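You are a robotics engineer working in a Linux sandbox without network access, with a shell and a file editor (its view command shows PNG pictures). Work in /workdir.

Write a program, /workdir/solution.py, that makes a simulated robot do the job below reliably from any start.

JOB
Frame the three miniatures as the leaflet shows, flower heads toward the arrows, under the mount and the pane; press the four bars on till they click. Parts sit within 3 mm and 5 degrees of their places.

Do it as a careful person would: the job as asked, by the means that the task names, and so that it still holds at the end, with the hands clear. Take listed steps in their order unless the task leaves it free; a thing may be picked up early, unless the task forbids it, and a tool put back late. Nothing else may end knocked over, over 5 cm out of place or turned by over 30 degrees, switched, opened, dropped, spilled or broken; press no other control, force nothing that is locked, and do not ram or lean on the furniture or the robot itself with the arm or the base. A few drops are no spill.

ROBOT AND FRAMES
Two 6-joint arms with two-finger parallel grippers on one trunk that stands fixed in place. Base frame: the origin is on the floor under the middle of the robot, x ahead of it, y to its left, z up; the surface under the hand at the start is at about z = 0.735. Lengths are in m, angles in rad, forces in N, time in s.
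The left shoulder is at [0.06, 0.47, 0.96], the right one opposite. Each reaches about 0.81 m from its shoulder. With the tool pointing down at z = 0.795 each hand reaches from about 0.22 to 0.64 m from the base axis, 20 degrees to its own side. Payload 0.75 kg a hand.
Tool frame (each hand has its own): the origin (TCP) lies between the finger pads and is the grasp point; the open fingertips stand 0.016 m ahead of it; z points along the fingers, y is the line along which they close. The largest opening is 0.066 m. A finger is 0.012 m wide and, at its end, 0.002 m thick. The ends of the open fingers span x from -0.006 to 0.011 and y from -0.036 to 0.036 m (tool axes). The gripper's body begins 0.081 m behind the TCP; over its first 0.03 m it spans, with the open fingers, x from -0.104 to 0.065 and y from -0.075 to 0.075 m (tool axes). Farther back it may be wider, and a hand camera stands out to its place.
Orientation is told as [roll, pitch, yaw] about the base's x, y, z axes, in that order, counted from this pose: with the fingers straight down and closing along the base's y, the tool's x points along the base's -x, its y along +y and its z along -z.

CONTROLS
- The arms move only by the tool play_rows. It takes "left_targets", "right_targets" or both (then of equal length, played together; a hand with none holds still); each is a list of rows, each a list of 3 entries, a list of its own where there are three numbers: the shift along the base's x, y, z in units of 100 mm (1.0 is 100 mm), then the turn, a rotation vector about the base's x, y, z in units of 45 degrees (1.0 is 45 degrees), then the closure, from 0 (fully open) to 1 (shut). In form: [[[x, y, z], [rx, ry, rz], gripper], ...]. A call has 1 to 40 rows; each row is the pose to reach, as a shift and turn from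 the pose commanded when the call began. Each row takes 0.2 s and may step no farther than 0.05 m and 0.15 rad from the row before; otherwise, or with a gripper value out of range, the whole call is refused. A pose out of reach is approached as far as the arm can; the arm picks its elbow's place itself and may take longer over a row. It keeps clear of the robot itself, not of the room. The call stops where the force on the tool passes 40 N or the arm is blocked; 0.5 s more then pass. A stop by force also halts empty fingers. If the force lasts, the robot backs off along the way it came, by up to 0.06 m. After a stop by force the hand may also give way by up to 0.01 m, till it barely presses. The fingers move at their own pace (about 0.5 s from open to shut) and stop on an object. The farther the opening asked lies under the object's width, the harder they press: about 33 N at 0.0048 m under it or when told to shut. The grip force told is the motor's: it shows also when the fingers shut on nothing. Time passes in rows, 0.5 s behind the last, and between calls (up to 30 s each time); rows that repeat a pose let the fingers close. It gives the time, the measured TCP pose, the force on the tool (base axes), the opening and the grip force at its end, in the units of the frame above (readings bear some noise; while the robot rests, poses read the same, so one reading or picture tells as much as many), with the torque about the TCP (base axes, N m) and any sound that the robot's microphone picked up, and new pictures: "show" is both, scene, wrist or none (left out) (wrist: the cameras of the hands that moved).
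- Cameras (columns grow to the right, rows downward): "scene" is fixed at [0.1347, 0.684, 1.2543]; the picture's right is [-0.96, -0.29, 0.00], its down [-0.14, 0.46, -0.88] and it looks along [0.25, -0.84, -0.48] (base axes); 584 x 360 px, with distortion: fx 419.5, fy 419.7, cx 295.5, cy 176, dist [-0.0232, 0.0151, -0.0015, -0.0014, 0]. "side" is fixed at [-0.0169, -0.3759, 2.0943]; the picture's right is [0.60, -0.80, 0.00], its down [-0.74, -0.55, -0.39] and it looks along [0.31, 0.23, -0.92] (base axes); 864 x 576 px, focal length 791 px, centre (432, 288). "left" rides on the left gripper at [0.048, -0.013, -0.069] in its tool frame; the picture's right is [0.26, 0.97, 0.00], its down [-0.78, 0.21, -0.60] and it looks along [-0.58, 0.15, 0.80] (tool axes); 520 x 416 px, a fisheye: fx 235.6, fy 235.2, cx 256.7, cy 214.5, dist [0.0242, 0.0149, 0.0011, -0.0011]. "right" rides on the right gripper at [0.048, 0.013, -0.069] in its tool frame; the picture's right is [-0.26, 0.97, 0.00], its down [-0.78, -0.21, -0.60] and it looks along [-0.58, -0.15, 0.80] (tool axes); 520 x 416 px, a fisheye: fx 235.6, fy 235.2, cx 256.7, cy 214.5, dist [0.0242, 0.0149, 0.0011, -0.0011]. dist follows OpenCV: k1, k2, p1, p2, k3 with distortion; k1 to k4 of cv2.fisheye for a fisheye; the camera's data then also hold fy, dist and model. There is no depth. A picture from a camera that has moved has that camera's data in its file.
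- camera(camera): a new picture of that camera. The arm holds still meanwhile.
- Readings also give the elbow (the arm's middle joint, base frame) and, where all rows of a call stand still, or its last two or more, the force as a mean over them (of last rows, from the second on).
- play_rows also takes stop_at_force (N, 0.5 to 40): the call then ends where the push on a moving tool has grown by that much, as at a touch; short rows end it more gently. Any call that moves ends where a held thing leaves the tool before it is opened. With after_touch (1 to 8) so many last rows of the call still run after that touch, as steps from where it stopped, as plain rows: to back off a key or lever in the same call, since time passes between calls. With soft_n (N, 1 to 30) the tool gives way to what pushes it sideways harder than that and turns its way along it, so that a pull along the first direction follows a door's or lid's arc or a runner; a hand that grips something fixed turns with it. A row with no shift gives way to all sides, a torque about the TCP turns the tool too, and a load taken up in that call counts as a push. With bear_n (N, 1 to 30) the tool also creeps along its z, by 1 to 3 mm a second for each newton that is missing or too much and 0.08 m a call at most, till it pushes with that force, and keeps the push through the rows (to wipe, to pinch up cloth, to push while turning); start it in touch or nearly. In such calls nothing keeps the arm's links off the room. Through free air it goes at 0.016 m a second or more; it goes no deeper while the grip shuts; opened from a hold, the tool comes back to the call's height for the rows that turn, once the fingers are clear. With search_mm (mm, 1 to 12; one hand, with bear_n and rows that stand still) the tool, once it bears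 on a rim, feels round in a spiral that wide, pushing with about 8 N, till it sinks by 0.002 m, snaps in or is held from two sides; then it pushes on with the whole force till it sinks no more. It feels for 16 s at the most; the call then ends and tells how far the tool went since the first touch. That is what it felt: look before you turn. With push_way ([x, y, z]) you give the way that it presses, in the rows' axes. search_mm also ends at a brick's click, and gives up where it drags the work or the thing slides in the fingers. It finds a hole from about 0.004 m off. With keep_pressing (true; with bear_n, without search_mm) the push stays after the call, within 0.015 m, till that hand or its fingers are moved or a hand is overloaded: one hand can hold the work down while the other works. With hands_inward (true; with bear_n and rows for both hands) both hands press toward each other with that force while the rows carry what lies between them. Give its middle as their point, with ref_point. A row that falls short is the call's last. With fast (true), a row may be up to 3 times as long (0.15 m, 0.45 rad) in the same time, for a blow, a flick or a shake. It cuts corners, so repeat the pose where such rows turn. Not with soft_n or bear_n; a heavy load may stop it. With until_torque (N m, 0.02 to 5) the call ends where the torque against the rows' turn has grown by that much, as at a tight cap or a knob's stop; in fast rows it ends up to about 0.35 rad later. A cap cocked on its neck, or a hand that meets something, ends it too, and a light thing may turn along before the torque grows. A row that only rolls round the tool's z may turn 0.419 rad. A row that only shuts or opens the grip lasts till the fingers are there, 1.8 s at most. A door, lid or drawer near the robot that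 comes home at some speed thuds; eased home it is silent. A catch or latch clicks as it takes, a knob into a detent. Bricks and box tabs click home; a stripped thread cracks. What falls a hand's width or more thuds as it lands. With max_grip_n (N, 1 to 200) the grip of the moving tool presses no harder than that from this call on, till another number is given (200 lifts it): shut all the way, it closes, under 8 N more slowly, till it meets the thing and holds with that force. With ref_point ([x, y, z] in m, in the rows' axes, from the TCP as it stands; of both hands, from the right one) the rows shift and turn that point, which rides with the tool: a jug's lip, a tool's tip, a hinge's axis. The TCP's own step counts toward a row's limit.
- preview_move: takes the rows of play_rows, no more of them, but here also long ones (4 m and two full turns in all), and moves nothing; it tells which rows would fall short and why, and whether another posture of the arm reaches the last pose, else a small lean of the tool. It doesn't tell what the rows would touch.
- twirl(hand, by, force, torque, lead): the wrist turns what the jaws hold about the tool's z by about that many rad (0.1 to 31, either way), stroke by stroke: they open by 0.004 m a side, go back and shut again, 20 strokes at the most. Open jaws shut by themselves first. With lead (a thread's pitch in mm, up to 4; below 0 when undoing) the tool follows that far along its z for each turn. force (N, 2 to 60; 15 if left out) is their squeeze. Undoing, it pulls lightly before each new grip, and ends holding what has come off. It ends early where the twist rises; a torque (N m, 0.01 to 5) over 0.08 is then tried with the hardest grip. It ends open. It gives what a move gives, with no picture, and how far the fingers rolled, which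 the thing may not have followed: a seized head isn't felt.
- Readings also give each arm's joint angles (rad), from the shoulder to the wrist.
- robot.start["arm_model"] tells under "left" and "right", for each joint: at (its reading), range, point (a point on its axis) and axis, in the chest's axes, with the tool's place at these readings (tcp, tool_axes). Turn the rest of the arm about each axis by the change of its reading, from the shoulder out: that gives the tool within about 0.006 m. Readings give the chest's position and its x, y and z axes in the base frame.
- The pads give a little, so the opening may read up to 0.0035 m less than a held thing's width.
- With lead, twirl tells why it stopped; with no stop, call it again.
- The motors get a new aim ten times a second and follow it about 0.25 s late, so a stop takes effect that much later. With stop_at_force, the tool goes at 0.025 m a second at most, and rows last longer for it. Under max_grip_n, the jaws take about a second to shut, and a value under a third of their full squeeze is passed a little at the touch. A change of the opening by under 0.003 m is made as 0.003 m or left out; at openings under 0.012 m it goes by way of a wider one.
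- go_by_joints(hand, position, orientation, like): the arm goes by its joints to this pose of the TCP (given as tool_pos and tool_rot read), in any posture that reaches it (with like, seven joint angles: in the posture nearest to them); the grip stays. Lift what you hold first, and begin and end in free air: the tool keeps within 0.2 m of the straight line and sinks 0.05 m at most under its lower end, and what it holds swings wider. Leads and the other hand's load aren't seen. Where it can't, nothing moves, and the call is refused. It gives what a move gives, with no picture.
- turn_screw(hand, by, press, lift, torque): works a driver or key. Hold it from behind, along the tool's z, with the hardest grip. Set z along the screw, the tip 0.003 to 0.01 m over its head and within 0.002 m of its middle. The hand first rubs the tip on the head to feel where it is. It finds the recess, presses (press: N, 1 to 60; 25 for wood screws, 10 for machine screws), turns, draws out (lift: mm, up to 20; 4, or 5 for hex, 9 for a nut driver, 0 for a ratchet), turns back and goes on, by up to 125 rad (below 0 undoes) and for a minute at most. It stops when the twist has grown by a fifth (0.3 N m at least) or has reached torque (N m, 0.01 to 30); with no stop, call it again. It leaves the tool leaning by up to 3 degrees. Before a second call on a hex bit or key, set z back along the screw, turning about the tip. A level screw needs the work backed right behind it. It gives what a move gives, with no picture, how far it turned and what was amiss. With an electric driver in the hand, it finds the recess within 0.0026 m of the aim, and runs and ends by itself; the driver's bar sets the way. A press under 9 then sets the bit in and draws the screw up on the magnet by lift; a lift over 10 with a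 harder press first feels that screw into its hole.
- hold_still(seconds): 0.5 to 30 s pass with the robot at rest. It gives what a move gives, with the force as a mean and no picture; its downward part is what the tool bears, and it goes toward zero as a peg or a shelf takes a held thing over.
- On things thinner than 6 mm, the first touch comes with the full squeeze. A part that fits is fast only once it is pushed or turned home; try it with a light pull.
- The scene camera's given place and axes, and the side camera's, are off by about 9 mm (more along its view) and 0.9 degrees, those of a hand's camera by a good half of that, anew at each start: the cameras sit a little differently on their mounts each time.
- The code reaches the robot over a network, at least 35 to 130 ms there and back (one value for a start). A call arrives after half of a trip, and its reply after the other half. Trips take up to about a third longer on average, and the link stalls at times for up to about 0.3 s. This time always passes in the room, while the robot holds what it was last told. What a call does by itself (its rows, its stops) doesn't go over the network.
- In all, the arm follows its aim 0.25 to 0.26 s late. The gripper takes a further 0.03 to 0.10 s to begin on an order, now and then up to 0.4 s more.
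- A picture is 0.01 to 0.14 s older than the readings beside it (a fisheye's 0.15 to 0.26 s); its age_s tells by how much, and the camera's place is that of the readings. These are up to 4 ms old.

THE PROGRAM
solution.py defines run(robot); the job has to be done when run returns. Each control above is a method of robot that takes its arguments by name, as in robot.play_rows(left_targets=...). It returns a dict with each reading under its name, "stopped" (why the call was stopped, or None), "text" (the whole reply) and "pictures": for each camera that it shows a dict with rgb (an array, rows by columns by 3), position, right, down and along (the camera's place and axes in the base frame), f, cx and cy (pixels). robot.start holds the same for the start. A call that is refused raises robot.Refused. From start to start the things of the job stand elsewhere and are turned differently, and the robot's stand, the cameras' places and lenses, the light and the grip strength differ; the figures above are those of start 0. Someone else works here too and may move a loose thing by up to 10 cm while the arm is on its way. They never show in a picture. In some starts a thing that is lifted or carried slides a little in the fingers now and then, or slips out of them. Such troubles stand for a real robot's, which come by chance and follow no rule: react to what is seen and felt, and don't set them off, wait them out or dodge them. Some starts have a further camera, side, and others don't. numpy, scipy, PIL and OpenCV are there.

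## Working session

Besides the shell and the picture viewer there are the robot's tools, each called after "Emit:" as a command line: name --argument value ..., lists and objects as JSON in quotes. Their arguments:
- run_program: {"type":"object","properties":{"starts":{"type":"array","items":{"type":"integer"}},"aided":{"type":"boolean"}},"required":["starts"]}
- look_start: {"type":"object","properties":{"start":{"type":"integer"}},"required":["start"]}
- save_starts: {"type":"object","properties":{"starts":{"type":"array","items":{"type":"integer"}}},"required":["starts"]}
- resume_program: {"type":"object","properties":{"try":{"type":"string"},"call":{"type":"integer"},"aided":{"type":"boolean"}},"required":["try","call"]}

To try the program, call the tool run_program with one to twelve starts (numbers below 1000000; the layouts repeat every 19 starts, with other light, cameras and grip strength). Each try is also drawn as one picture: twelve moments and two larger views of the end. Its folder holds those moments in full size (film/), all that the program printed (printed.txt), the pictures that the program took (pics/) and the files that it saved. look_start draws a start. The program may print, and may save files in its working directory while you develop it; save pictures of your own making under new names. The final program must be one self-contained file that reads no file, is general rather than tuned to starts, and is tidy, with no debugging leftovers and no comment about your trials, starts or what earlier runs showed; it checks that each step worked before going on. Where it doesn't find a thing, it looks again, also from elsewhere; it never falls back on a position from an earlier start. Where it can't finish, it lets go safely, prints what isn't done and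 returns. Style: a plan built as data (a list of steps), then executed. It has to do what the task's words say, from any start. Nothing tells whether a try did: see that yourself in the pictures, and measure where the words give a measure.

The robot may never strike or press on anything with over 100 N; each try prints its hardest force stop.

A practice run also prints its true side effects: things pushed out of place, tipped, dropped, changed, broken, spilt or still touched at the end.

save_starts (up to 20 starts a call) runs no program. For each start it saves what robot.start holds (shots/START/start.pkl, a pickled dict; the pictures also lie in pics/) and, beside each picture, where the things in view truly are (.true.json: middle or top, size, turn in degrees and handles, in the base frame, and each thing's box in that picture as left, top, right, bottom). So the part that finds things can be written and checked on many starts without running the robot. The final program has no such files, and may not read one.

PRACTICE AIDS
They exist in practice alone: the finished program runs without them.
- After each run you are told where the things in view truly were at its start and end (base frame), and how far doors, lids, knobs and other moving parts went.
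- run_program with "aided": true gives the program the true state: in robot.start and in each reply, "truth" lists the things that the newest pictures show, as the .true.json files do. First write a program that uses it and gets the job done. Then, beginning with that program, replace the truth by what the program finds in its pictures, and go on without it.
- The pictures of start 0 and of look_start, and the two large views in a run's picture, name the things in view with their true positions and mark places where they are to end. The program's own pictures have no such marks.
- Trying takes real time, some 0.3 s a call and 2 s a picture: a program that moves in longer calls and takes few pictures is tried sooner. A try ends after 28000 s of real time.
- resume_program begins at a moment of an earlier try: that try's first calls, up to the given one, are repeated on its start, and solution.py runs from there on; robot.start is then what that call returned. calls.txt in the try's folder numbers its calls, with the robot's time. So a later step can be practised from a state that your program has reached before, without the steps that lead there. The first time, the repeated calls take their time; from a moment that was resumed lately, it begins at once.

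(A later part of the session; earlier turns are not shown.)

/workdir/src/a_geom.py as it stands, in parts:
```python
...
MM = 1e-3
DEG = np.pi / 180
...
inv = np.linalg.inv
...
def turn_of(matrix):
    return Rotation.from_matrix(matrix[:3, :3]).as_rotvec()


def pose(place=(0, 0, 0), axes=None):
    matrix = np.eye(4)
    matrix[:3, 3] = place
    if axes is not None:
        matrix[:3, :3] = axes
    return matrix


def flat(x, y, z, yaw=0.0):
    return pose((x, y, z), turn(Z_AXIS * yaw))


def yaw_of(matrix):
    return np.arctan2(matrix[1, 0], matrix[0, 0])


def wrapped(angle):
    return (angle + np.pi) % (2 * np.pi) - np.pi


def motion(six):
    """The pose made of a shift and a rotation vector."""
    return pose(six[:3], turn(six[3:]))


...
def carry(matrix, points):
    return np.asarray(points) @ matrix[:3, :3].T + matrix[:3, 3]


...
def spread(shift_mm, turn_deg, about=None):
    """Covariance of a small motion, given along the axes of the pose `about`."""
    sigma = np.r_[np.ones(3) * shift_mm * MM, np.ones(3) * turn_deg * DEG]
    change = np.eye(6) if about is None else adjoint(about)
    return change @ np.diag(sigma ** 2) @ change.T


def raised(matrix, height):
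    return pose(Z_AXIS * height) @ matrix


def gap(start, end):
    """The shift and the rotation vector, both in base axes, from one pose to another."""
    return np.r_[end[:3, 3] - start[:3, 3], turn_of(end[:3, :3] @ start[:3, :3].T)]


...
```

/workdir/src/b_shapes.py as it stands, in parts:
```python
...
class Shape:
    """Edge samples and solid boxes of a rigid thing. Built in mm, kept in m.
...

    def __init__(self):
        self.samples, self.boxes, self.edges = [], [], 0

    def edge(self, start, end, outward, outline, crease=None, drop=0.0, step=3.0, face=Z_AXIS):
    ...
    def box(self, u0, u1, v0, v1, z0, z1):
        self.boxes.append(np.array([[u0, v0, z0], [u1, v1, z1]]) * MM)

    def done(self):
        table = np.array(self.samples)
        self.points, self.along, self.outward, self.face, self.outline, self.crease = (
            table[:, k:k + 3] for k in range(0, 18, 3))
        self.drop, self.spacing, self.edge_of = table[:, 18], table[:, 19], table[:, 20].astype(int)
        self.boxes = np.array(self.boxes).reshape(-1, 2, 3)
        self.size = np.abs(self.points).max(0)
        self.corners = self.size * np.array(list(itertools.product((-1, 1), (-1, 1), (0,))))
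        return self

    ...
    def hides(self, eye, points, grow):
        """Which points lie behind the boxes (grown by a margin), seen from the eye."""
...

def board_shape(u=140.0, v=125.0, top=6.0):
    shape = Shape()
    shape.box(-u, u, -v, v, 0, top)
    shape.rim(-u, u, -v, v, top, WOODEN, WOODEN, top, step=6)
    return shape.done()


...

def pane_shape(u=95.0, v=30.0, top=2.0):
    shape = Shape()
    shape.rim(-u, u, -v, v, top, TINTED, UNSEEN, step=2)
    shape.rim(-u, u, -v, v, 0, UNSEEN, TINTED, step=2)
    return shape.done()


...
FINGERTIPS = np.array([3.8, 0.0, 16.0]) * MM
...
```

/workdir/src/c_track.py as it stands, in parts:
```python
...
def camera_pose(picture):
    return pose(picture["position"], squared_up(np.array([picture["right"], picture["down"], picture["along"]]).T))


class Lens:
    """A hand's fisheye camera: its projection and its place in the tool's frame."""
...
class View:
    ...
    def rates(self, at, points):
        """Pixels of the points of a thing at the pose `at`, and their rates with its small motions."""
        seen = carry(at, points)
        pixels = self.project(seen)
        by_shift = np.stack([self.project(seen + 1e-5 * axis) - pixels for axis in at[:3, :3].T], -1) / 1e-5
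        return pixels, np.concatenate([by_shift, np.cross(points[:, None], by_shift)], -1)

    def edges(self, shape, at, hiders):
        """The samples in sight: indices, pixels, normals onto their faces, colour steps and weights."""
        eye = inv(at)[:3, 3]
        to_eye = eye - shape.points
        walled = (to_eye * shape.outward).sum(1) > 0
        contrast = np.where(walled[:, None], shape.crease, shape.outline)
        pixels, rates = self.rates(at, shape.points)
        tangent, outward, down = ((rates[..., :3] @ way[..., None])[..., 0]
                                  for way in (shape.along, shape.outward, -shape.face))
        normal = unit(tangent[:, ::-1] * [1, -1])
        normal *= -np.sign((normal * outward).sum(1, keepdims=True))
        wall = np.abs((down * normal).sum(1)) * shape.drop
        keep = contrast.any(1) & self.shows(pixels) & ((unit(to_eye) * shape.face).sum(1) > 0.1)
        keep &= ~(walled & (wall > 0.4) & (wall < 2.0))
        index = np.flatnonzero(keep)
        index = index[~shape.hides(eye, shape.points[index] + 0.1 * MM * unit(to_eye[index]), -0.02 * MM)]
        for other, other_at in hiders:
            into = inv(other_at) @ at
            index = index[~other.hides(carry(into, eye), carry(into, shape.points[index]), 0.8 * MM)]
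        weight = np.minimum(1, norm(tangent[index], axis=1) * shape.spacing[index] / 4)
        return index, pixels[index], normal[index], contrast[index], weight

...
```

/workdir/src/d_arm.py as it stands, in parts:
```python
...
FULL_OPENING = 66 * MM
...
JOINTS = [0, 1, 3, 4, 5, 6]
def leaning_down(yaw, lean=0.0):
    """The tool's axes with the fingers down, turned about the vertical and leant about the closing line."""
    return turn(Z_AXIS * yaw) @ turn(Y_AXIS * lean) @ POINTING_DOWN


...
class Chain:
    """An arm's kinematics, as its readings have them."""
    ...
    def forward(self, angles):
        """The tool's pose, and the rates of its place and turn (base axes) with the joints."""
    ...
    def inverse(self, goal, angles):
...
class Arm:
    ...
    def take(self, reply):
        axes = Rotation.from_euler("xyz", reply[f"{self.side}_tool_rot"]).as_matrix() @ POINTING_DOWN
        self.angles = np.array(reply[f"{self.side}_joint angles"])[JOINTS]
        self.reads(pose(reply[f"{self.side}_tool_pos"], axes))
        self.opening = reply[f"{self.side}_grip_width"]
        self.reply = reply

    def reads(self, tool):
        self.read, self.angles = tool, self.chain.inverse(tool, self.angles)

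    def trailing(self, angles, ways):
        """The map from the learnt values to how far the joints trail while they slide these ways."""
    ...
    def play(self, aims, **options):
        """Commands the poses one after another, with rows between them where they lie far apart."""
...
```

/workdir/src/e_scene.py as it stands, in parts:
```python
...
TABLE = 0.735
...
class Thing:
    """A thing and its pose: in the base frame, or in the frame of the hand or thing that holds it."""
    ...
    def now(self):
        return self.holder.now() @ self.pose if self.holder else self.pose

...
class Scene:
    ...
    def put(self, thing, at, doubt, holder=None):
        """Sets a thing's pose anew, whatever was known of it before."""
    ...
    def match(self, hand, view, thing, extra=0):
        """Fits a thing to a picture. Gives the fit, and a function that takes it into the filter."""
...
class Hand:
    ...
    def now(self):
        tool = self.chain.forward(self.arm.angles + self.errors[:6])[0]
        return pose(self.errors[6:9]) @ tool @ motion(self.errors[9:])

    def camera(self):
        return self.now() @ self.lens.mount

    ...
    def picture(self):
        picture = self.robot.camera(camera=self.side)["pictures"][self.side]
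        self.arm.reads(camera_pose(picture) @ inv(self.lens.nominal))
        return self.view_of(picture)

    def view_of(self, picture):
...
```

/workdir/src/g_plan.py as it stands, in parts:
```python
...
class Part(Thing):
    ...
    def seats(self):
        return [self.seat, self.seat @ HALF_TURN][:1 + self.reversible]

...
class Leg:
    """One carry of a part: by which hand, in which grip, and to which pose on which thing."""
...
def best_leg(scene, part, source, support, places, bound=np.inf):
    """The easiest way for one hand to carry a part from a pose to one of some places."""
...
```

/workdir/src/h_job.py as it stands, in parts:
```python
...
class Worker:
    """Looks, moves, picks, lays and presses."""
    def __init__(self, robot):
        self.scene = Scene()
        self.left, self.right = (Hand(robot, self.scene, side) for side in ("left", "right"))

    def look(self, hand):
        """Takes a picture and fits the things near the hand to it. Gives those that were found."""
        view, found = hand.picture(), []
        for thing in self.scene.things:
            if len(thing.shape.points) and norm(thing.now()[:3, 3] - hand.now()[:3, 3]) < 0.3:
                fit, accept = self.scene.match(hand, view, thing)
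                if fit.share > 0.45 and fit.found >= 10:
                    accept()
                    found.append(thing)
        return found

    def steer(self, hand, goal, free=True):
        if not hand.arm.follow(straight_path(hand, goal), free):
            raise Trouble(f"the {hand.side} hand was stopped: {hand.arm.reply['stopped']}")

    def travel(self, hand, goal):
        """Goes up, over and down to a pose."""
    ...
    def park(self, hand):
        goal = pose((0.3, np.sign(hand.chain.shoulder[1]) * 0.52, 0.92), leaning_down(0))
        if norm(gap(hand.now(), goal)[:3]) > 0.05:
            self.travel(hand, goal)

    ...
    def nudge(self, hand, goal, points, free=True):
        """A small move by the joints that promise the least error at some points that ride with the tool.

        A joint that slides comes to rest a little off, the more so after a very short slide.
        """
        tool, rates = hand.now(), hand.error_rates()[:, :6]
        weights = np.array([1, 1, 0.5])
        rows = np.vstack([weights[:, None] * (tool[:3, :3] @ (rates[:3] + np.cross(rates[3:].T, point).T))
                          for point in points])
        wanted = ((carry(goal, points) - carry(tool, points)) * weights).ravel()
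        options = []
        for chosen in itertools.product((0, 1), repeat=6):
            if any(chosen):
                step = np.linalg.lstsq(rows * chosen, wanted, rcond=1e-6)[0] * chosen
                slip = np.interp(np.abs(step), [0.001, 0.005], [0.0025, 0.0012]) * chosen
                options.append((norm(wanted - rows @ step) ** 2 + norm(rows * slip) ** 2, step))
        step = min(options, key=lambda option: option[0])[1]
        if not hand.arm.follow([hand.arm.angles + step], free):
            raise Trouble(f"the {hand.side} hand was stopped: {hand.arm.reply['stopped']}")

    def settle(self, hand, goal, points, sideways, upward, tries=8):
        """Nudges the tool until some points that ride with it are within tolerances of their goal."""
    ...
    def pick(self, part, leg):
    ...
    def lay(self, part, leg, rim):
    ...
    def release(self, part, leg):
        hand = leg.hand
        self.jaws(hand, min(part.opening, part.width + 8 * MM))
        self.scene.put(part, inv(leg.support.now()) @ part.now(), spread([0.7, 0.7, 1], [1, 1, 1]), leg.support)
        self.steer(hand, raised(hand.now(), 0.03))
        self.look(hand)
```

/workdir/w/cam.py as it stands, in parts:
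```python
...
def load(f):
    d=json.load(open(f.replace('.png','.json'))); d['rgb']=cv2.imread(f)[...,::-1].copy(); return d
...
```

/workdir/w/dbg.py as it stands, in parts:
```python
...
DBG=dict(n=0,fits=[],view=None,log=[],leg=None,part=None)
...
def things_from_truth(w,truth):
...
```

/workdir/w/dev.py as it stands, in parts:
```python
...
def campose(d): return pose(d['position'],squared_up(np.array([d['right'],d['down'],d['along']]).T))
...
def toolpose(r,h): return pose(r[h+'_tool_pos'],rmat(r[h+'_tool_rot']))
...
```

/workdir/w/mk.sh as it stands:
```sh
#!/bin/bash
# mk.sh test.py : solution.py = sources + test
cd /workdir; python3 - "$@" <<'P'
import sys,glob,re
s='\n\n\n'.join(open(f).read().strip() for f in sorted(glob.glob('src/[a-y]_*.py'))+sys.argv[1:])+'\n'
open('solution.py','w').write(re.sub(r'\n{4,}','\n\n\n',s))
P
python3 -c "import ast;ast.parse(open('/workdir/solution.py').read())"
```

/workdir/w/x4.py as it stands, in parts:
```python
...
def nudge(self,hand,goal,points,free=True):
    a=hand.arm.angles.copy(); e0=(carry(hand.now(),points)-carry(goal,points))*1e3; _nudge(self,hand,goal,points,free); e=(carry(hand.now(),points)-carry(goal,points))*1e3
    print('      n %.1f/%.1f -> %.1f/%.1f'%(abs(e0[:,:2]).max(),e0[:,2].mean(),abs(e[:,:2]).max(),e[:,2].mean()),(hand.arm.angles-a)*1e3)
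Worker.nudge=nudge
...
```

View /tmp/m.png

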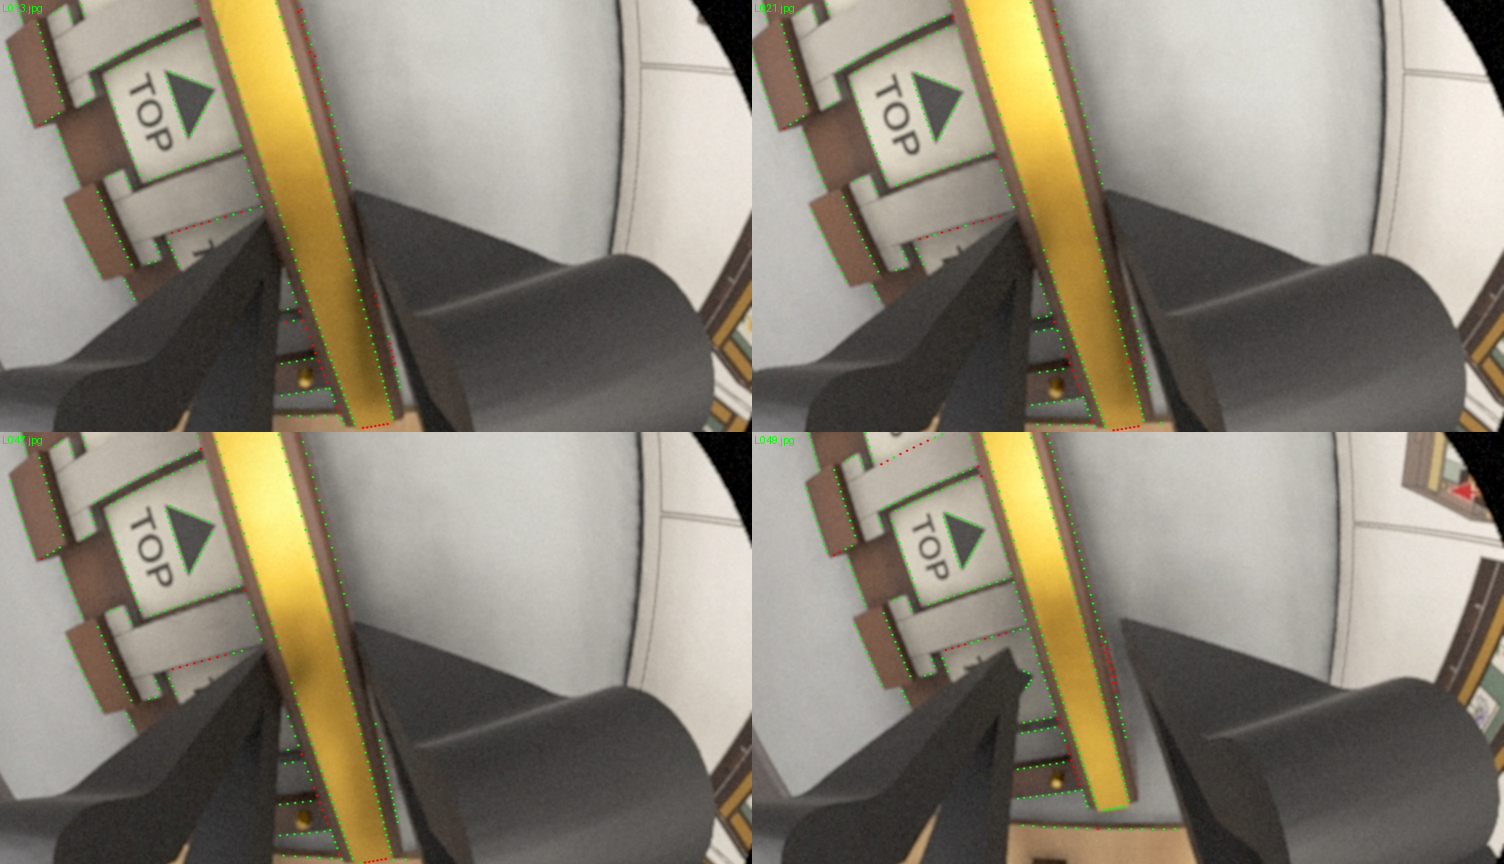

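```bash
cd /workdir; cat > /tmp/a.py <<'P'
exec(open('/workdir/w/dev.py').read())
import re
st=pickle.load(open('/workdir/shots/1/start.pkl','rb')); ch=Chain(st,'right'); L=Lens(st['pictures']['right'],toolpose(st,'right'))
fs=sorted(glob.glob('/workdir/runs/008_start1/pics/*_right.json'))[1:]
q=np.array(st['right_joint angles'])[JOINTS]; Q=[]
for f in fs:
    t=campose(json.load(open(f)))@inv(L.nominal); q=ch.inverse(t,q); Q.append(q)
s=np.zeros(6); n=0
for l in open('/workdir/runs/008_start1/printed.txt'):
    if l.startswith('      n'): s+=np.array(l.split('[')[1].rstrip(']\n').split(),float); n+=1
    m=re.match(r' L(\d+)',l)
    if m:
        k=int(m[1])-3
        if n and k<75: print(m[1],n,np.round((Q[k]-Q[k-1])*1e3-s,1))
        s=np.zeros(6); n=0
P
python3 /tmp/a.py | head -50
```

```text
7 2 [ 0.2  1.8 -5.2 -2.   3.2  2.2]
8 8 [-0.3  2.3 -7.  -2.   5.3  2.1]
13 8 [-0.3  3.1 -6.5 -2.5  4.7  1.5]
14 8 [-0.1  3.5 -8.5 -2.9  5.2  2.9]
15 4 [-0.4  2.5 -7.4 -3.   6.1  2.5]
16 1 [-1.6  2.8 -6.4 -0.3  4.7 -0.9]
17 1 [-1.2  2.7 -6.5 -1.4  4.4  1.2]
18 1 [-0.9  2.2 -6.  -1.6  4.1  0.4]
19 1 [-0.7  4.5 -7.8 -1.4  5.2 -0.2]
20 1 [-0.5  3.1 -5.2 -1.7  2.2 -0.2]
21 1 [-0.7  3.6 -6.1 -1.7  3.1 -0.4]
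22 7 [-0.1  3.3 -7.9 -2.   5.6  1.3]
23 7 [-0.6  3.1 -7.  -2.1  4.4  2.4]
24 8 [-0.8  1.6 -4.4 -0.5  2.2 -0.5]
25 1 [-0.6  2.1 -5.2 -2.2  3.1  1.5]
26 1 [-0.9  3.1 -7.2 -1.6  6.2  0.3]
27 1 [-0.9  3.1 -7.4 -1.6  6.5  0.3]
28 1 [-0.9  3.2 -7.4 -1.6  6.5  0.2]
29 1 [-0.8  2.9 -6.9 -1.5  6.2  0.4]
30 1 [-0.5  2.  -5.1 -2.6  3.8  1.6]
31 8 [-0.2  2.7 -6.6 -1.9  5.3  1.3]
32 8 [-0.6  2.2 -5.5 -1.   4.3  2. ]
33 8 [-0.4  2.5 -5.7 -1.3  3.3  1.2]
34 1 [-1.   4.  -8.4 -0.6  5.   0.2]
35 1 [-0.5  3.1 -6.7 -2.   4.8  2.6]
36 1 [-0.4  2.7 -5.9 -2.6  4.   1.7]
37 1 [-0.4  2.6 -5.7 -2.5  3.7  1.6]
38 1 [-0.3  2.9 -6.1 -2.6  3.7  1.6]
39 1 [-0.2  2.3 -5.2 -2.5  3.3  1.4]
40 6 [-0.6  2.4 -6.7 -2.5  5.4  0.9]
41 2 [-0.9  3.4 -7.   3.   4.8 -0.4]
42 1 [-0.4  3.1 -6.7 -1.7  4.4  2.7]
43 1 [-0.6  2.3 -5.5 -2.   3.6  1.3]
44 1 [-0.8  3.2 -7.  -1.4  4.5  0.7]
45 1 [-1.   3.1 -6.6 -1.1  4.5 -0. ]
46 1 [-0.9  2.7 -6.  -0.8  4.2 -0.5]
47 1 [-1.1  3.1 -6.4 -0.5  4.1  0.6]
52 1 [-0.   1.7 -4.5 -1.6  3.5  2.1]
53 6 [-0.7  1.5 -2.8 -0.7  2.7  1. ]
58 8 [-0.1  2.7 -5.1 -2.5  3.9  1.3]
59 1 [-0.5  3.5 -8.6 -1.5  7.2  0.9]
60 1 [-0.9  2.5 -6.3 -0.7  6.   0.8]
63 5 [-1.3  3.4 -7.7 -0.9  5.3  0.3]
68 1 [-4.5  2.2 -2.2 -2.6  1.8 -1.3]
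69 8 [-2.6  0.5 -3.  -3.   4.9  0.8]
74 7 [ 0.2 -0.1 -0.4  0.3 -0.1  1.5]
75 1 [-0.2 -0.1 -0.9 -0.1  1.5  0.6]
76 1 [-0.2 -0.  -1.  -0.3  1.5  0.5]
77 1 [-1.   0.  -1.1  2.4  1.3 -1.7]
```

```bash
cd /workdir; cat > /tmp/a.py <<'P'
exec(open('/workdir/w/dev.py').read())
for S in (1,15,8):
  log=pickle.load(open(f'/workdir/runs/004_start{S}/log.pkl','rb')); st=pickle.load(open(f'/workdir/shots/{S}/start.pkl','rb'))
  if S==1: print(type(log),len(log),[ (type(x), list(x.keys()) if isinstance(x,dict) else len(x)) for x in log[:2]])
P
python3 /tmp/a.py; sed -n 1,20p w/s1.py | cut -c1-220
```

```text
<class 'list'> 63 [(<class 'tuple'>, 3), (<class 'tuple'>, 3)]
exec(open('/workdir/w/dev.py').read())
class Fake:
    def __init__(s,st): s.start=st
def from_truth(t):
    n=t['name']; c=t['centre']; y=t['yaw']*DEG; z=t['foot_top_z'][0]; f=spread([.1,.1,.3],[.1,.1,.1])
    if 'triple' in n: return Thing('frame',frame_shape(**FRAME_DIMS)),flat(c[0],c[1],z,y),f
    if 'miniature' in n: return Thing(n.split()[0],miniature_shape()),flat(c[0],c[1],z,y),f
    if 'mount' in n: return Thing('mount',mount_shape()),flat(c[0],c[1],z,y),f
    if 'pane' in n: return Thing('pane',pane_shape(),1.0),flat(c[0],c[1],z,y),f
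    if 'board' in n: return Thing('board'+n.split()[2][0],board_shape()),flat(c[0],c[1],z,y),f
    if 'long' in n: return Thing('long',bar_shape(112.5)),flat(c[0],c[1],c[2]-.0065,y),spread([0,0,1],[5,2,0])
    if 'short' in n: return Thing('short',bar_shape(26)),flat(c[0],c[1],c[2]-.0065,y+np.pi/2),spread([0,0,1],[5,5,0])
def replay(S,show=True):
    L=pickle.load(open(f'/workdir/runs/004_start{S}/log.pkl','rb')); st=L[0][2]
    sc=Scene(); H={h:Hand(Fake(st),sc,h) for h in('left','right')}
    for t in st['truth']:
        o=from_truth(t)
        if o: sc.put(o[0],o[1],o[2]+spread([3,3,0],[0,0,1.5]))
    sc.things.sort(key=lambda t:(t.name!='frame',not t.name.startswith('board'),t.name=='pane'))
    out=[]
```

```bash
cd /workdir; cat > /tmp/a.py <<'P'
exec(open('/workdir/w/dev.py').read())
from scipy.optimize import least_squares
for S in (1,15,8):
  log=pickle.load(open(f'/workdir/runs/004_start{S}/log.pkl','rb')); st=log[0][2]
  for h in('left','right'):
    ch=Chain(st,h); P=[(toolpose(st,h),campose(st['pictures'][h]),np.array(st[h+'_joint angles'])[JOINTS])]; last=None
    for tag,kind,r in log[1:]:
        if h+'_tool_pos' in r: last=r
        if h in r.get('pictures',{}) and last is not None: P.append((toolpose(last,h),campose(r['pictures'][h]),np.array(last[h+'_joint angles'])[JOINTS]))
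    M=inv(P[0][0])@P[0][1]
    def res(x,world,src): return np.concatenate([gap(motion(x[6:]*world)@(t if src==0 else ch.forward(q)[0])@M@motion(x[:6]),c)*[1,1,1,.2,.2,.2] for t,c,q in P])
    for src in(0,1):
      for world in (np.zeros(6),np.r_[1,1,1,0,0,0],np.ones(6)):
        o=least_squares(res,np.zeros(12),args=(world,src)); print(S,h,len(P),src,'rms %.2f'%(o.fun.std()*1e3),o.x*1e3)
  if S==15: break
P
python3 /tmp/a.py
```

```text
1 left 31 0 rms 0.27 [ 0.38  0.04 -0.14 -1.46 -0.55  1.02  0.    0.    0.    0.    0.    0.  ]
1 left 31 0 rms 0.18 [ 0.67  0.01  0.24 -1.46 -0.55  1.02 -0.28 -0.59  0.32  0.    0.    0.  ]
1 left 31 0 rms 0.16 [ 0.68 -0.01  0.26 -1.93 -0.53  1.32 -0.93 -1.22  0.69 -0.6   0.74  0.21]
1 left 31 1 rms 0.35 [ 0.54 -0.09 -0.2  -1.7  -0.85  0.94  0.    0.    0.    0.    0.    0.  ]
1 left 31 1 rms 0.26 [ 0.86  0.01  0.16 -1.7  -0.85  0.94 -0.4  -0.68  0.22  0.    0.    0.  ]
1 left 31 1 rms 0.25 [ 0.86 -0.02  0.18 -2.06 -0.71  1.03 -0.92 -1.11  0.5  -0.48  0.55 -0.03]
1 right 31 0 rms 0.33 [ 0.02 -0.09 -0.19  0.13  0.25  0.32  0.    0.    0.    0.    0.    0.  ]
1 right 31 0 rms 0.17 [ 0.09 -0.26 -0.72  0.13  0.25  0.32  0.78 -0.33 -0.33  0.    0.    0.  ]
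1 right 31 0 rms 0.15 [ 0.1  -0.24 -0.76 -0.13  0.38  0.75  0.19 -0.9  -0.27 -0.52  0.6   0.23]
1 right 31 1 rms 0.32 [-0.05 -0.1  -0.11 -0.09  0.06  0.57  0.    0.    0.    0.    0.    0.  ]
1 right 31 1 rms 0.22 [ 0.03 -0.09 -0.74 -0.09  0.06  0.57  0.64 -0.29 -0.52  0.    0.    0.  ]
1 right 31 1 rms 0.21 [ 0.04 -0.08 -0.77 -0.39  0.08  1.02 -0.02 -0.75 -0.41 -0.37  0.66  0.31]
15 left 31 0 rms 0.26 [ 0.05 -0.1   0.19  0.36 -0.87 -0.11  0.    0.    0.    0.    0.    0.  ]
15 left 31 0 rms 0.16 [ 0.34 -0.57  0.49  0.36 -0.87 -0.11  0.4  -0.42  0.55  0.    0.    0.  ]
15 left 31 0 rms 0.14 [ 0.34 -0.53  0.46  0.81 -1.06 -0.23  1.04  0.12  0.18  0.6  -0.68  0.05]
15 left 31 1 rms 0.32 [ 0.02 -0.06  0.25  0.49 -0.96 -0.08  0.    0.    0.    0.    0.    0.  ]
15 left 31 1 rms 0.23 [ 0.26 -0.85  0.77  0.49 -0.96 -0.08  0.55 -0.27  0.93  0.    0.    0.  ]
15 left 31 1 rms 0.21 [ 0.29 -0.82  0.75  0.88 -1.56 -0.05  1.07  0.46  0.58  0.95 -0.47  0.44]
15 right 31 0 rms 0.28 [-0.3  -0.28  0.08 -0.75  0.22  0.02  0.    0.    0.    0.    0.    0.  ]
15 right 31 0 rms 0.15 [-0.64 -0.1  -0.53 -0.75  0.22  0.02  0.55  0.5  -0.64  0.    0.    0.  ]
15 right 31 0 rms 0.14 [-0.65 -0.11 -0.51 -0.64  0.07 -0.4   0.92  1.15 -0.65  0.6  -0.35 -0.27]
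15 right 31 1 rms 0.37 [-0.31 -0.21  0.12 -0.73  0.02  0.36  0.    0.    0.    0.    0.    0.  ]
15 right 31 1 rms 0.23 [-0.75 -0.46 -0.03 -0.73  0.02  0.36  0.72  0.62 -0.01  0.    0.    0.  ]
15 right 31 1 rms 0.22 [-0.78 -0.46 -0.02 -0.47  0.17 -0.3   1.35  1.18 -0.13  0.37 -0.57 -0.65]
```

```bash
cd /workdir
python3 - <<'P'
s=open('src/e_scene.py').read()
s=s.replace('''        picture = self.robot.camera(camera=self.side)["pictures"][self.side]
        self.arm.reads(camera_pose(picture) @ inv(self.lens.nominal))
        return self.view_of(picture)
''','''        return self.view_of(self.robot.camera(camera=self.side)["pictures"][self.side])
''')
open('src/e_scene.py','w').write(s)
s=open('src/d_arm.py').read()
s=s.replace('''        self.angles = np.array(reply[f"{self.side}_joint angles"])[JOINTS]
        self.reads(pose(reply[f"{self.side}_tool_pos"], axes))
''','''        self.read = pose(reply[f"{self.side}_tool_pos"], axes)
        self.angles = self.chain.inverse(self.read, np.array(reply[f"{self.side}_joint angles"])[JOINTS])
''').replace('''    def reads(self, tool):
        self.read, self.angles = tool, self.chain.inverse(tool, self.angles)

''','')
open('src/d_arm.py','w').write(s)
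s=open('src/b_shapes.py').read()
s=s.replace("table = np.array(self.samples)","table = np.array(self.samples).reshape(-1, 21)").replace("np.abs(self.points).max(0)","np.abs(self.points).max(0, initial=0)")
open('src/b_shapes.py','w').write(s)
s=open('src/h_job.py').read()
s=s.replace('''                          for point in points])
        wanted = ((carry(goal, points) - carry(tool, points)) * weights).ravel()
''','''                          for point in points] + [0.08 * tool[:3, :3] @ rates[3:]])
        wanted = np.r_[((carry(goal, points) - carry(tool, points)) * weights).ravel(), 0.08 * gap(tool, goal)[3:]]
''')
s=s.replace("fit, accept = self.scene.match(hand, view, thing)","fit, accept = self.scene.match(hand, view, thing)")
open('src/h_job.py','w').write(s)
s=open('src/c_track.py').read()
s=s.replace('''            index = index[~other.hides(carry(into, eye), carry(into, shape.points[index]), 0.8 * MM)]
''','''            spots, margin = shape.points[index], 0.8 * MM
            if shape.glassy:
                spots, margin = spots + 5 * (spots - eye), 3 * MM
            if not (shape.glassy and other.plain):
                index = index[~other.hides(carry(into, eye), carry(into, spots), margin)]
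''')
open('src/c_track.py','w').write(s)
s=open('src/b_shapes.py').read()
s=s.replace('''    def __init__(self):
        self.samples, self.boxes, self.edges = [], [], 0
''','''    def __init__(self, glassy=False, plain=False):
        self.samples, self.boxes, self.edges = [], [], 0
        self.glassy, self.plain = glassy, plain
''').replace('''top=6.0):
    shape = Shape()
    shape.box(-u, u, -v, v, 0, top)''','''top=6.0):
    shape = Shape(plain=True)
    shape.box(-u, u, -v, v, 0, top)''').replace('''def pane_shape(u=95.0, v=30.0, top=2.0):
    shape = Shape()''','''def pane_shape(u=95.0, v=30.0, top=2.0):
    shape = Shape(glassy=True)''')
open('src/b_shapes.py','w').write(s)
P
cat > w/x5.py <<'P'
import re
_nudge=Worker.nudge
def nudge(self,hand,goal,points,free=True):
    a=hand.arm.angles.copy(); e0=(carry(hand.now(),points)-carry(goal,points))*1e3; _nudge(self,hand,goal,points,free); e=(carry(hand.now(),points)-carry(goal,points))*1e3
    print('      n %.1f/%.1f -> %.1f/%.1f'%(abs(e0[:,:2]).max(),e0[:,2].mean(),abs(e[:,:2]).max(),e[:,2].mean()),(hand.arm.angles-a)*1e3)
Worker.nudge=nudge
def probe(w,h):
    for yaw in(0,-90,90,180):
        out=[]
        for y in(-.15,-.1,-.05,0,.05,.1,.2,.3,.4):
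            lo,hi=.08,.40
            for _ in range(5):
                x=(lo+hi)/2; g=pose((x,y,.755),leaning_down(yaw*DEG)); b=np.arctan2(y-.47,x-.06); sp=b-wrapped(b-yaw*DEG)
                rows=[]
                for k,(p,s) in enumerate((((.45,.3,.85),sp/2),((.4,(y+.3)/2,.85),sp),((x,y,.755),sp))):
                    d=gap(h.arm.aim,pose(p,leaning_down(0))); R=turn_of(leaning_down(s)@h.arm.aim[:3,:3].T)
                    rows.append([list(d[:3]*10),list(R/(45*DEG)),0])
                t=w.robot.preview_move(left_targets=rows)['text']
                bad=re.search(r'row 3[^;)]*body',t) is not None
                if bad: lo=x; last=t
                else: hi=x
            out.append(round(hi,3))
        print('PROBE',yaw,out)
    print(last)
def carry_to(w,p,sup,places,rim,tips=None):
    leg=best_leg(w.scene,p,p.now(),sup,places)
    if not leg.hand: print('no leg',p.name); return
    w.pick(p,leg); w.lay(p,leg,rim); w.release(p,leg)
def run(robot):
    w=Worker(robot); w.robot=robot; T=things_from_truth(w,robot.start['truth']); fr=T['frame']
    tb=Thing('table',Shape().done()); w.scene.put(tb,flat(0,0,TABLE),spread(.01,.001))
    for h,yaw in((w.right,90),(w.left,-90)):
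        w.park(w.left if h is w.right else w.right)
        s=np.sign(h.chain.shoulder[1]); c=fr.pose[:3,3]
        for dx,dy,z,y in((-.05,.15,.93,0),(0,.1,.87,yaw)):
            w.travel(h,pose((c[0]+dx,c[1]+dy*s,z),leaning_down(y*DEG))); w.look(h)
    w.park(w.left); probe(w,w.left)
    try:
        p=T['purple']; carry_to(w,p,tb,[flat(.3,.04,0,-np.pi/2)],0); carry_to(w,p,fr,p.seats(),p.rim)
        for n in('mount','pane'):
            p=T[n]; carry_to(w,p,tb,[flat(.3,.0,.003,-np.pi/2)],0)
            w.scene.put(p,flat(*p.now()[:2,3],TABLE,yaw_of(p.now())),spread([1,1,.2],[.1,.1,1])); 
            ax=leaning_down(0); leg=Leg(0,w.left,pose(np.array([-.054,0,0])-ax@FINGERTIPS,ax),fr,p.seat); p.tips=0
            w.pick(p,leg); w.lay(p,leg,p.rim); w.release(p,leg)
    except Trouble as e: print('TROUBLE',e)
    h=w.left; ax=leaning_down(0); g=pose(np.array([0,-.039,.016])-ax@FINGERTIPS,ax); h.arm.closure=1-.004/FULL_OPENING
    pts=np.array([[.02,0,0],[-.02,.02,0],[-.02,-.02,0]])+FINGERTIPS; g=pose(np.array([0,-.037,.0155])-ax@FINGERTIPS,ax)
    g=pose(np.array([-.03,-.039,.027])-ax@FINGERTIPS,ax)
    w.travel(h,raised(fr.now()@g,.03)); w.look(h); w.settle(h,fr.now()@g,pts,1*MM,1*MM)
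    w.nudge(h,raised(fr.now()@g,-.008),pts,False)
    a0=h.arm.aim; h.arm.play([pose((-.01*k,0,-.002))@a0 for k in range(1,9)]); w.steer(h,raised(h.now(),.04),False)
    w.park(w.left); w.park(w.right)
P
w/mk.sh w/dbg.py w/x5.py
```

```text
(no output)
```

Emit:
run_program --starts '[1]' --aided true

```text
start 1: the program ran to its end; ended at 189 s after 328 calls; force stops 0; side effects: none; picture: runs/009_start1/film.png
truly, at the start (base frame, m): triple picture frame middle [0.404, -0.03, 0.751], turned -85.0 degrees; pink cosmos miniature middle [0.327, 0.173, 0.749], turned -83.0 degrees; purple agapanthus miniature middle [0.308, 0.331, 0.749], turned -83.0 degrees; yellow daisy miniature middle [0.318, 0.252, 0.749], turned -83.0 degrees; green window mount middle [0.402, 0.262, 0.75], turned -83.0 degrees; clear pane middle [0.491, 0.272, 0.75], turned -83.0 degrees; long frame bar middle [0.496, -0.154, 0.746], turned 89.0 degrees; long frame bar middle [0.4, -0.317, 0.747], turned -96.0 degrees; short frame bar middle [0.293, -0.298, 0.747], turned 72.0 degrees; short frame bar middle [0.277, -0.182, 0.747], turned -142.0 degrees; board for frame bars middle [0.375, -0.314, 0.738], turned -96.0 degrees; board for pictures middle [0.402, 0.262, 0.742], turned -83.0 degrees; leaflet middle [0.622, -0.035, 0.882], turned -90.0 degrees
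truly, at the end (base frame, m): triple picture frame middle [0.347, -0.022, 0.751], turned -71.0 degrees; pink cosmos miniature middle [0.327, 0.173, 0.749], turned -83.0 degrees; purple agapanthus miniature middle [0.347, -0.022, 0.752], turned -71.0 degrees; yellow daisy miniature middle [0.318, 0.252, 0.749], turned -83.0 degrees; green window mount middle [0.261, -0.011, 0.736], turned -71.0 degrees; clear pane middle [0.491, 0.272, 0.75], turned -83.0 degrees; long frame bar middle [0.496, -0.154, 0.746], turned 89.0 degrees; long frame bar middle [0.4, -0.317, 0.747], turned -96.0 degrees; short frame bar middle [0.293, -0.298, 0.747], turned 72.0 degrees; short frame bar middle [0.277, -0.182, 0.747], turned -142.0 degrees; board for frame bars middle [0.375, -0.314, 0.738], turned -96.0 degrees; board for pictures middle [0.402, 0.262, 0.742], turned -83.0 degrees
0.1 -0.8 -2.2] [-0.2 -0.1  0.3] F [-0.3  1.2 -7.1] w 66.0
== pick mount left cost 0.0 grip [-50.2   0.   16. ] lean 0 on frame
 L39 t=152 frame:188/0.96(1.1mm,0.4d) boardp:45/1.00 pink:19/1.00 mount:149/0.73 long2!:7/0.60 short1:19/0.52
     tool [-1.   0.4 59. ] [-0.6  0.3  0.3]
 L40 t=153 frame:156/0.95 mount:174/0.82 long2!:4/0.54 short1:19/0.47
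     tool [ 0.2 -2.  18.3] [-0.4 -0.  -0.3]
      n 2.3/12.7 -> 1.9/-2.9 [ 0.8 30.6 -1.7 -9.5 -9.2 15.8]
      n 1.9/-2.9 -> 2.5/2.3 [ -0.   -9.1   0.9   5.1 -12.6  -3.3]
      n 2.5/2.3 -> 1.1/0.4 [-2.8 -1.   8.9  0.2 -0.8 -3.8]
      n 1.1/0.4 -> 0.9/0.5 [-0.1 -0.5  1.   0.8 -2.3 -8.6]
 L41 t=157 frame:134/0.92 boardp:18/1.00 mount:192/0.92 short1:19/0.48
     tool [0.5 1.  6.1] [-0.   0.  -0.3]
      n 1.2/6.1 -> 0.8/0.2 [ -0.5  12.9  -0.8  10.7 -12.7  -2.7]
      n 0.8/0.2 -> 2.1/-0.3 [ 0.9  0.1  0.1 -8.6  7.3  3.1]
      n 2.1/-0.3 -> 0.4/0.7 [-0.5  0.6 -4.5  1.1 -1.4 -1.2]
      n 0.4/0.7 -> 0.5/1.1 [-0.5  0.  -1.4  2.5  0.2  1. ]
      n 0.5/1.1 -> 1.3/1.6 [ 0.5 -1.3  1.6  0.2 -6.1  3.3]
      n 1.3/1.6 -> 2.7/1.9 [ 0.2  0.2 -0.2  0.7 -6.7  0.7]
      n 2.7/1.9 -> 1.4/0.8 [-0.4  0.1  3.8  0.2 -0.3 -0.4]
      n 1.4/0.8 -> 0.3/0.3 [ 0.5  0.5  0.1 -0.1  5.3 -1.3]
 L42 t=165 frame:128/0.93 mount:185/0.86 short1:21/0.53
     tool [-0.1 -0.2  0. ] [-0.3  0.2  0.1]
 L43 t=167 frame:116/0.93 mount:189/0.94 short1:21/0.54
     held [-0.1  0.1 -0.1] [ 0.3 -0.4  0. ]     part [ -40.9 -101.8  -19.4] [-0.1 -0.  -4.8] F [ 3.4 -3.8  0.1] w 58.9
   >> stopped in row 1 (left hand): the held thing left the tool; the commanded pose is now the measured one
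TROUBLE the left hand was stopped: stopped in row 1 (left hand): the held thing left the tool; the commanded pose is now the measured one
 L44 t=171 frame:203/0.97 boardp:13/1.00 purple:12/1.00 mount!:4/0.05
     held [-0.1  0.1 -0.1] [ 0.3 -0.4  0. ]     part [ 19.9 -41.3  25.6] [0.  1.6 0. ] F [-11.4  17.7   3.2] w 3.9
      n 3.6/19.8 -> 2.0/5.0 [ -2.6  28.1  -4.4   2.3 -51.   -1.1]
      n 2.0/5.0 -> 1.0/0.8 [ -0.2  -1.4  17.4   1.9 -16.   -8.5]
      n 1.0/0.8 -> 1.5/0.7 [-0.9  2.3 -4.3  0.9 15.   2. ]
      n 1.5/0.7 -> 1.7/3.8 [ -0.1   0.1 -11.1   3.9   0.4   3.6]
      n 1.7/3.8 -> 2.9/3.8 [-0.5  0.8 -1.4 -0.7 -6.6 -0.4]
      n 2.9/3.8 -> 1.4/-1.4 [-0.6 -1.  19.9  1.2 -4.6 -0.6]
      n 1.4/-1.4 -> 0.7/-1.3 [ 0.3 -0.9  1.3  2.1 -3.9  1.7]
      n 0.7/-1.3 -> 0.4/-1.0 [-0.3  0.2 -1.1  0.5  0.  -0.4]
      n 0.4/7.0 -> 2.1/5.0 [ -0.3   3.9  -0.8  -0.1 -15.7  -4.4]
```

```bash
cd /workdir; f=runs/009*/printed.txt; grep PROBE -A1 $f | cut -c1-400; sed -n '/== lay purple/,/== pick mount/p' $f | grep -v "^ L" | cut -c1-150 | head -70
```

```text
PROBE 0 [0.18, 0.21, 0.21, 0.21, 0.21, 0.21, 0.24, 0.24, 0.24]
PROBE -90 [0.21, 0.24, 0.24, 0.24, 0.24, 0.24, 0.24, 0.24, 0.24]
PROBE 90 [0.2, 0.24, 0.24, 0.24, 0.24, 0.24, 0.24, 0.24, 0.25]
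PROBE 180 [0.17, 0.21, 0.21, 0.21, 0.21, 0.21, 0.21, 0.21, 0.27]
left hand would fall short: row 3 (row 3: the arm would meet the robot's body; short by 0.005 m and 0.0 rad; no clear posture reaches the last pose from here; it does with the tool turned by [0.262, 0.0, 0.0] rad about the base axes)
== lay purple left cost 0.0 grip [ 3.8  0.  17.2] lean 0 on table
     held [-0.1  0.  -0. ] [ 0.2  0.1 -0. ]     part [-2.2  0.4 36.9] [ 0.2 -0.1 -0.5] F [ 1.6 -3.4  3. ] w 40.9
     held [-0.2  0.   0. ] [ 0.2  0.1 -0. ]     part [-0.6  0.1 11.6] [ 0.   0.3 -0.2] F [-5.9  9.7  3.6] w 40.9
      n 0.7/9.1 -> 0.5/0.0 [ -0.3  17.8   0.6   0.5 -22.8   4.5]
      n 0.5/0.0 -> 0.3/-0.1 [ 0.3 -0.1  0.6  0.  -0.5  0.3]
     held [-0.2  0.   0. ] [ 0.2  0.1 -0. ]     part [0.3 0.3 2.5] [0.1 0.1 0.1] F [-2.   3.   0.5] w 40.9
      n 0.3/3.5 -> 0.4/0.3 [-0.2  6.7 -0.6 -0.1 -6.1 -0.1]
     held [-0.2  0.   0. ] [ 0.2  0.1 -0. ]     part [ 0.4  0.3 -0.7] [0.1 0.  0.1] F [-2.9  6.2  5.5] w 40.9
== release purple left cost 0.0 grip [ 3.8  0.  17.2] lean 0 on table
     part [ 0.5  0.2 -0.8] [ 0.1 -0.   0.1] F [-0.9  2.9 -6.6] w 49.9
== pick purple right cost 0.8 grip [ 6.5  0.  17.2] lean 10 on frame
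     tool [-0.6 -3.5 56.1] [-1.2  0.2  0.2]
     tool [ 1.5  1.8 20.2] [-0.2 -0.3 -0.3]
      n 1.8/11.4 -> 1.8/1.4 [ -0.2  10.8  18.3   7.  -39.5  -6.7]
      n 1.8/1.4 -> 1.2/0.9 [-0.  -0.8  3.7 -1.2 -3.4 -3.4]
      n 1.2/0.9 -> 1.2/0.8 [-0.6  0.7 -1.   4.5  2.3 -2.5]
      n 1.2/0.8 -> 0.8/-0.8 [ 0.6  0.4  4.9  1.  -0.4  0.5]
     tool [-0.6 -0.5  7.7] [ 0.2 -0.1 -0.1]
      n 0.6/7.7 -> 0.7/-0.7 [ -0.7  15.5   1.5   1.6 -19.2 -11.9]
      n 0.7/-0.7 -> 0.3/-0.7 [ -1.1  -3.    7.3   4.3 -10.7   0.7]
      n 0.3/-0.7 -> 0.4/-0.6 [ 0.1 -0.3  0.2  0.2  0.2  3.9]
      n 0.4/-0.6 -> 0.4/-0.6 [ 0.2 -0.1  0.3 -0.  -0.2  0.2]
      n 0.4/-0.6 -> 0.8/-0.5 [ -0.4  -0.1   0.1   5.4  -0.  -10.9]
      n 0.8/-0.5 -> 0.8/-0.4 [ -0.8   5.7 -14.   -2.9  21.2   6.8]
     tool [-0.7 -0.7 -0.5] [0.1 0.2 0. ]
     held [-0.7  0.1  0.5] [ 0.2  0.  -0.1]     part [-79.4 -98.2 -14.3] [-0.3  0.1 -5.6] F [ -8.1 -13.9   3.3] w 40.9
     held [-0.8  0.1  0.5] [ 0.1  0.1 -0.1]     part [-78.3 -98.4   9.9] [-0.6 -0.5 -5.9] F [-0.6 -1.2 -6.8] w 40.9
== lay purple right cost 0.8 grip [ 6.5  0.  17.2] lean 10 on frame
     held [-0.9  0.1  0.6] [ 0.2  0.2 -0.1]     part [ 3.2 -2.2 41.3] [-0.2 -0.2  0.4] F [1.8 2.4 4.6] w 40.9
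     held [-0.9  0.1  0.6] [ 0.2  0.2 -0.1]     part [-0.7  0.7 19.1] [ 0.1 -0.3  0.3] F [ -9.2 -10.4   3.6] w 40.9
      n 0.9/11.0 -> 0.2/-1.8 [ -0.4  26.   -4.9   1.5 -10.8   6. ]
      n 0.2/-1.8 -> 4.0/2.6 [  0.1  -9.2   5.4   7.  -21.6  -6.5]
      n 4.0/2.6 -> 2.2/1.0 [  0.3  -0.2   3.5 -14.5   7.3   6.3]
      n 2.2/1.0 -> 0.4/1.2 [ 0.4 -0.2  0.   6.5  6.5  0.5]
      n 0.4/1.2 -> 0.4/-0.7 [ 0.4  1.4  3.7 -2.9 -5.3 -4.4]
     held [-0.9  0.1  0.6] [ 0.2  0.2 -0.1]     part [0.3 0.2 7.4] [ 0.2 -0.5  0.1] F [ 8.1  7.8 -1. ] w 40.9
      n 0.3/4.3 -> 0.9/-3.0 [  0.   12.4   2.8   3.9 -11.3   1.8]
     held [-0.8  0.1  0.6] [ 0.3  0.1 -0.1]     part [ 0.7 -0.8  0. ] [-0.  -0.6 -0.2] F [-4.8 -7.2  3.8] w 40.9
== release purple right cost 0.8 grip [ 6.5  0.  17.2] lean 10 on frame
     part [ 0.9 -0.7 -0.4] [ 0.3 -0.8 -0.1] F [-0.5  0.3 -6.2] w 49.9
== pick mount left cost 1.0 grip [-6.8  0.  13. ] lean 0 on table
```

```bash
cd /workdir
python3 - <<'P'
s=open('w/x5.py').read()
a=s.index('def probe'); b=s.index('def carry_to')
s=s[:a]+'''def probe(w,h):
    for yaw,lean,z,cl in((-90,0,.755,0),(-90,0,.755,.5),(-90,0,.8,0),(-90,0,.85,0),(90,0,.755,.2),(-90,20,.755,.2),(0,0,.755,.2),(180,0,.755,.2),(0,-20,.755,.2)):
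        out=[]
        for y in(-.1,0,.1,.28,.44):
            lo,hi=.14,.30
            for _ in range(5):
                x=(lo+hi)/2; b=np.arctan2(y-.47,x-.06); sp=b-wrapped(b-yaw*DEG)
                rows=[]
                for k,(p,s,l) in enumerate((((.45,.3,.9),sp/2,0),((.33,y,.9),sp,0),((x,y,.9),sp,lean),((x,y,z),sp,lean))):
                    d=gap(h.arm.aim,pose(p,leaning_down(0))); R=turn_of(leaning_down(s,l*DEG)@h.arm.aim[:3,:3].T)
                    rows.append([list(d[:3]*10),list(R/(45*DEG)),cl])
                t=w.robot.preview_move(left_targets=rows)['text']
                bad=re.search(r'row 4[^;)]*body',t) is not None
                if bad: lo=x; last=t
                else: hi=x
            out.append(int(round(hi*1e3)))
        print('PROBE',yaw,lean,z,cl,out)
'''+s[b:]
a=s.index("        p=T['purple']"); b=s.index("        for n in('mount'")
s=s[:a]+s[b:]
a=s.index("            ax=leaning_down(0); leg=")
s=s[:a]+'''            ax=leaning_down(0); leg=Leg(0,w.left,pose(np.array([0,0,0])-ax@FINGERTIPS,ax),fr,p.seat); p.tips=0
            w.pick(p,leg); w.lay(p,leg,p.rim); w.release(p,leg)
    except Trouble as e: print('TROUBLE',e)
    w.park(w.left); w.park(w.right)
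_jaws=Worker.jaws
def jaws(self,hand,opening):
    if opening==0 and DBG['part'].tips==0:
        for k in range(2):
            z=hand.now()[2,3]; self.nudge(hand,raised(hand.now(),-.003),carry(inv(hand.now())@DBG['part'].now(),DBG['part'].shape.corners),False); print('   touch',(hand.now()[2,3]-z)*1e3,hand.arm.reply['left_contact_force'],carry(hand.now(),FINGERTIPS)[2])
    _jaws(self,hand,opening)
Worker.jaws=jaws
'''
open('w/x6.py','w').write(s)
P
w/mk.sh w/dbg.py w/x6.py
```

```text
(no output)
```

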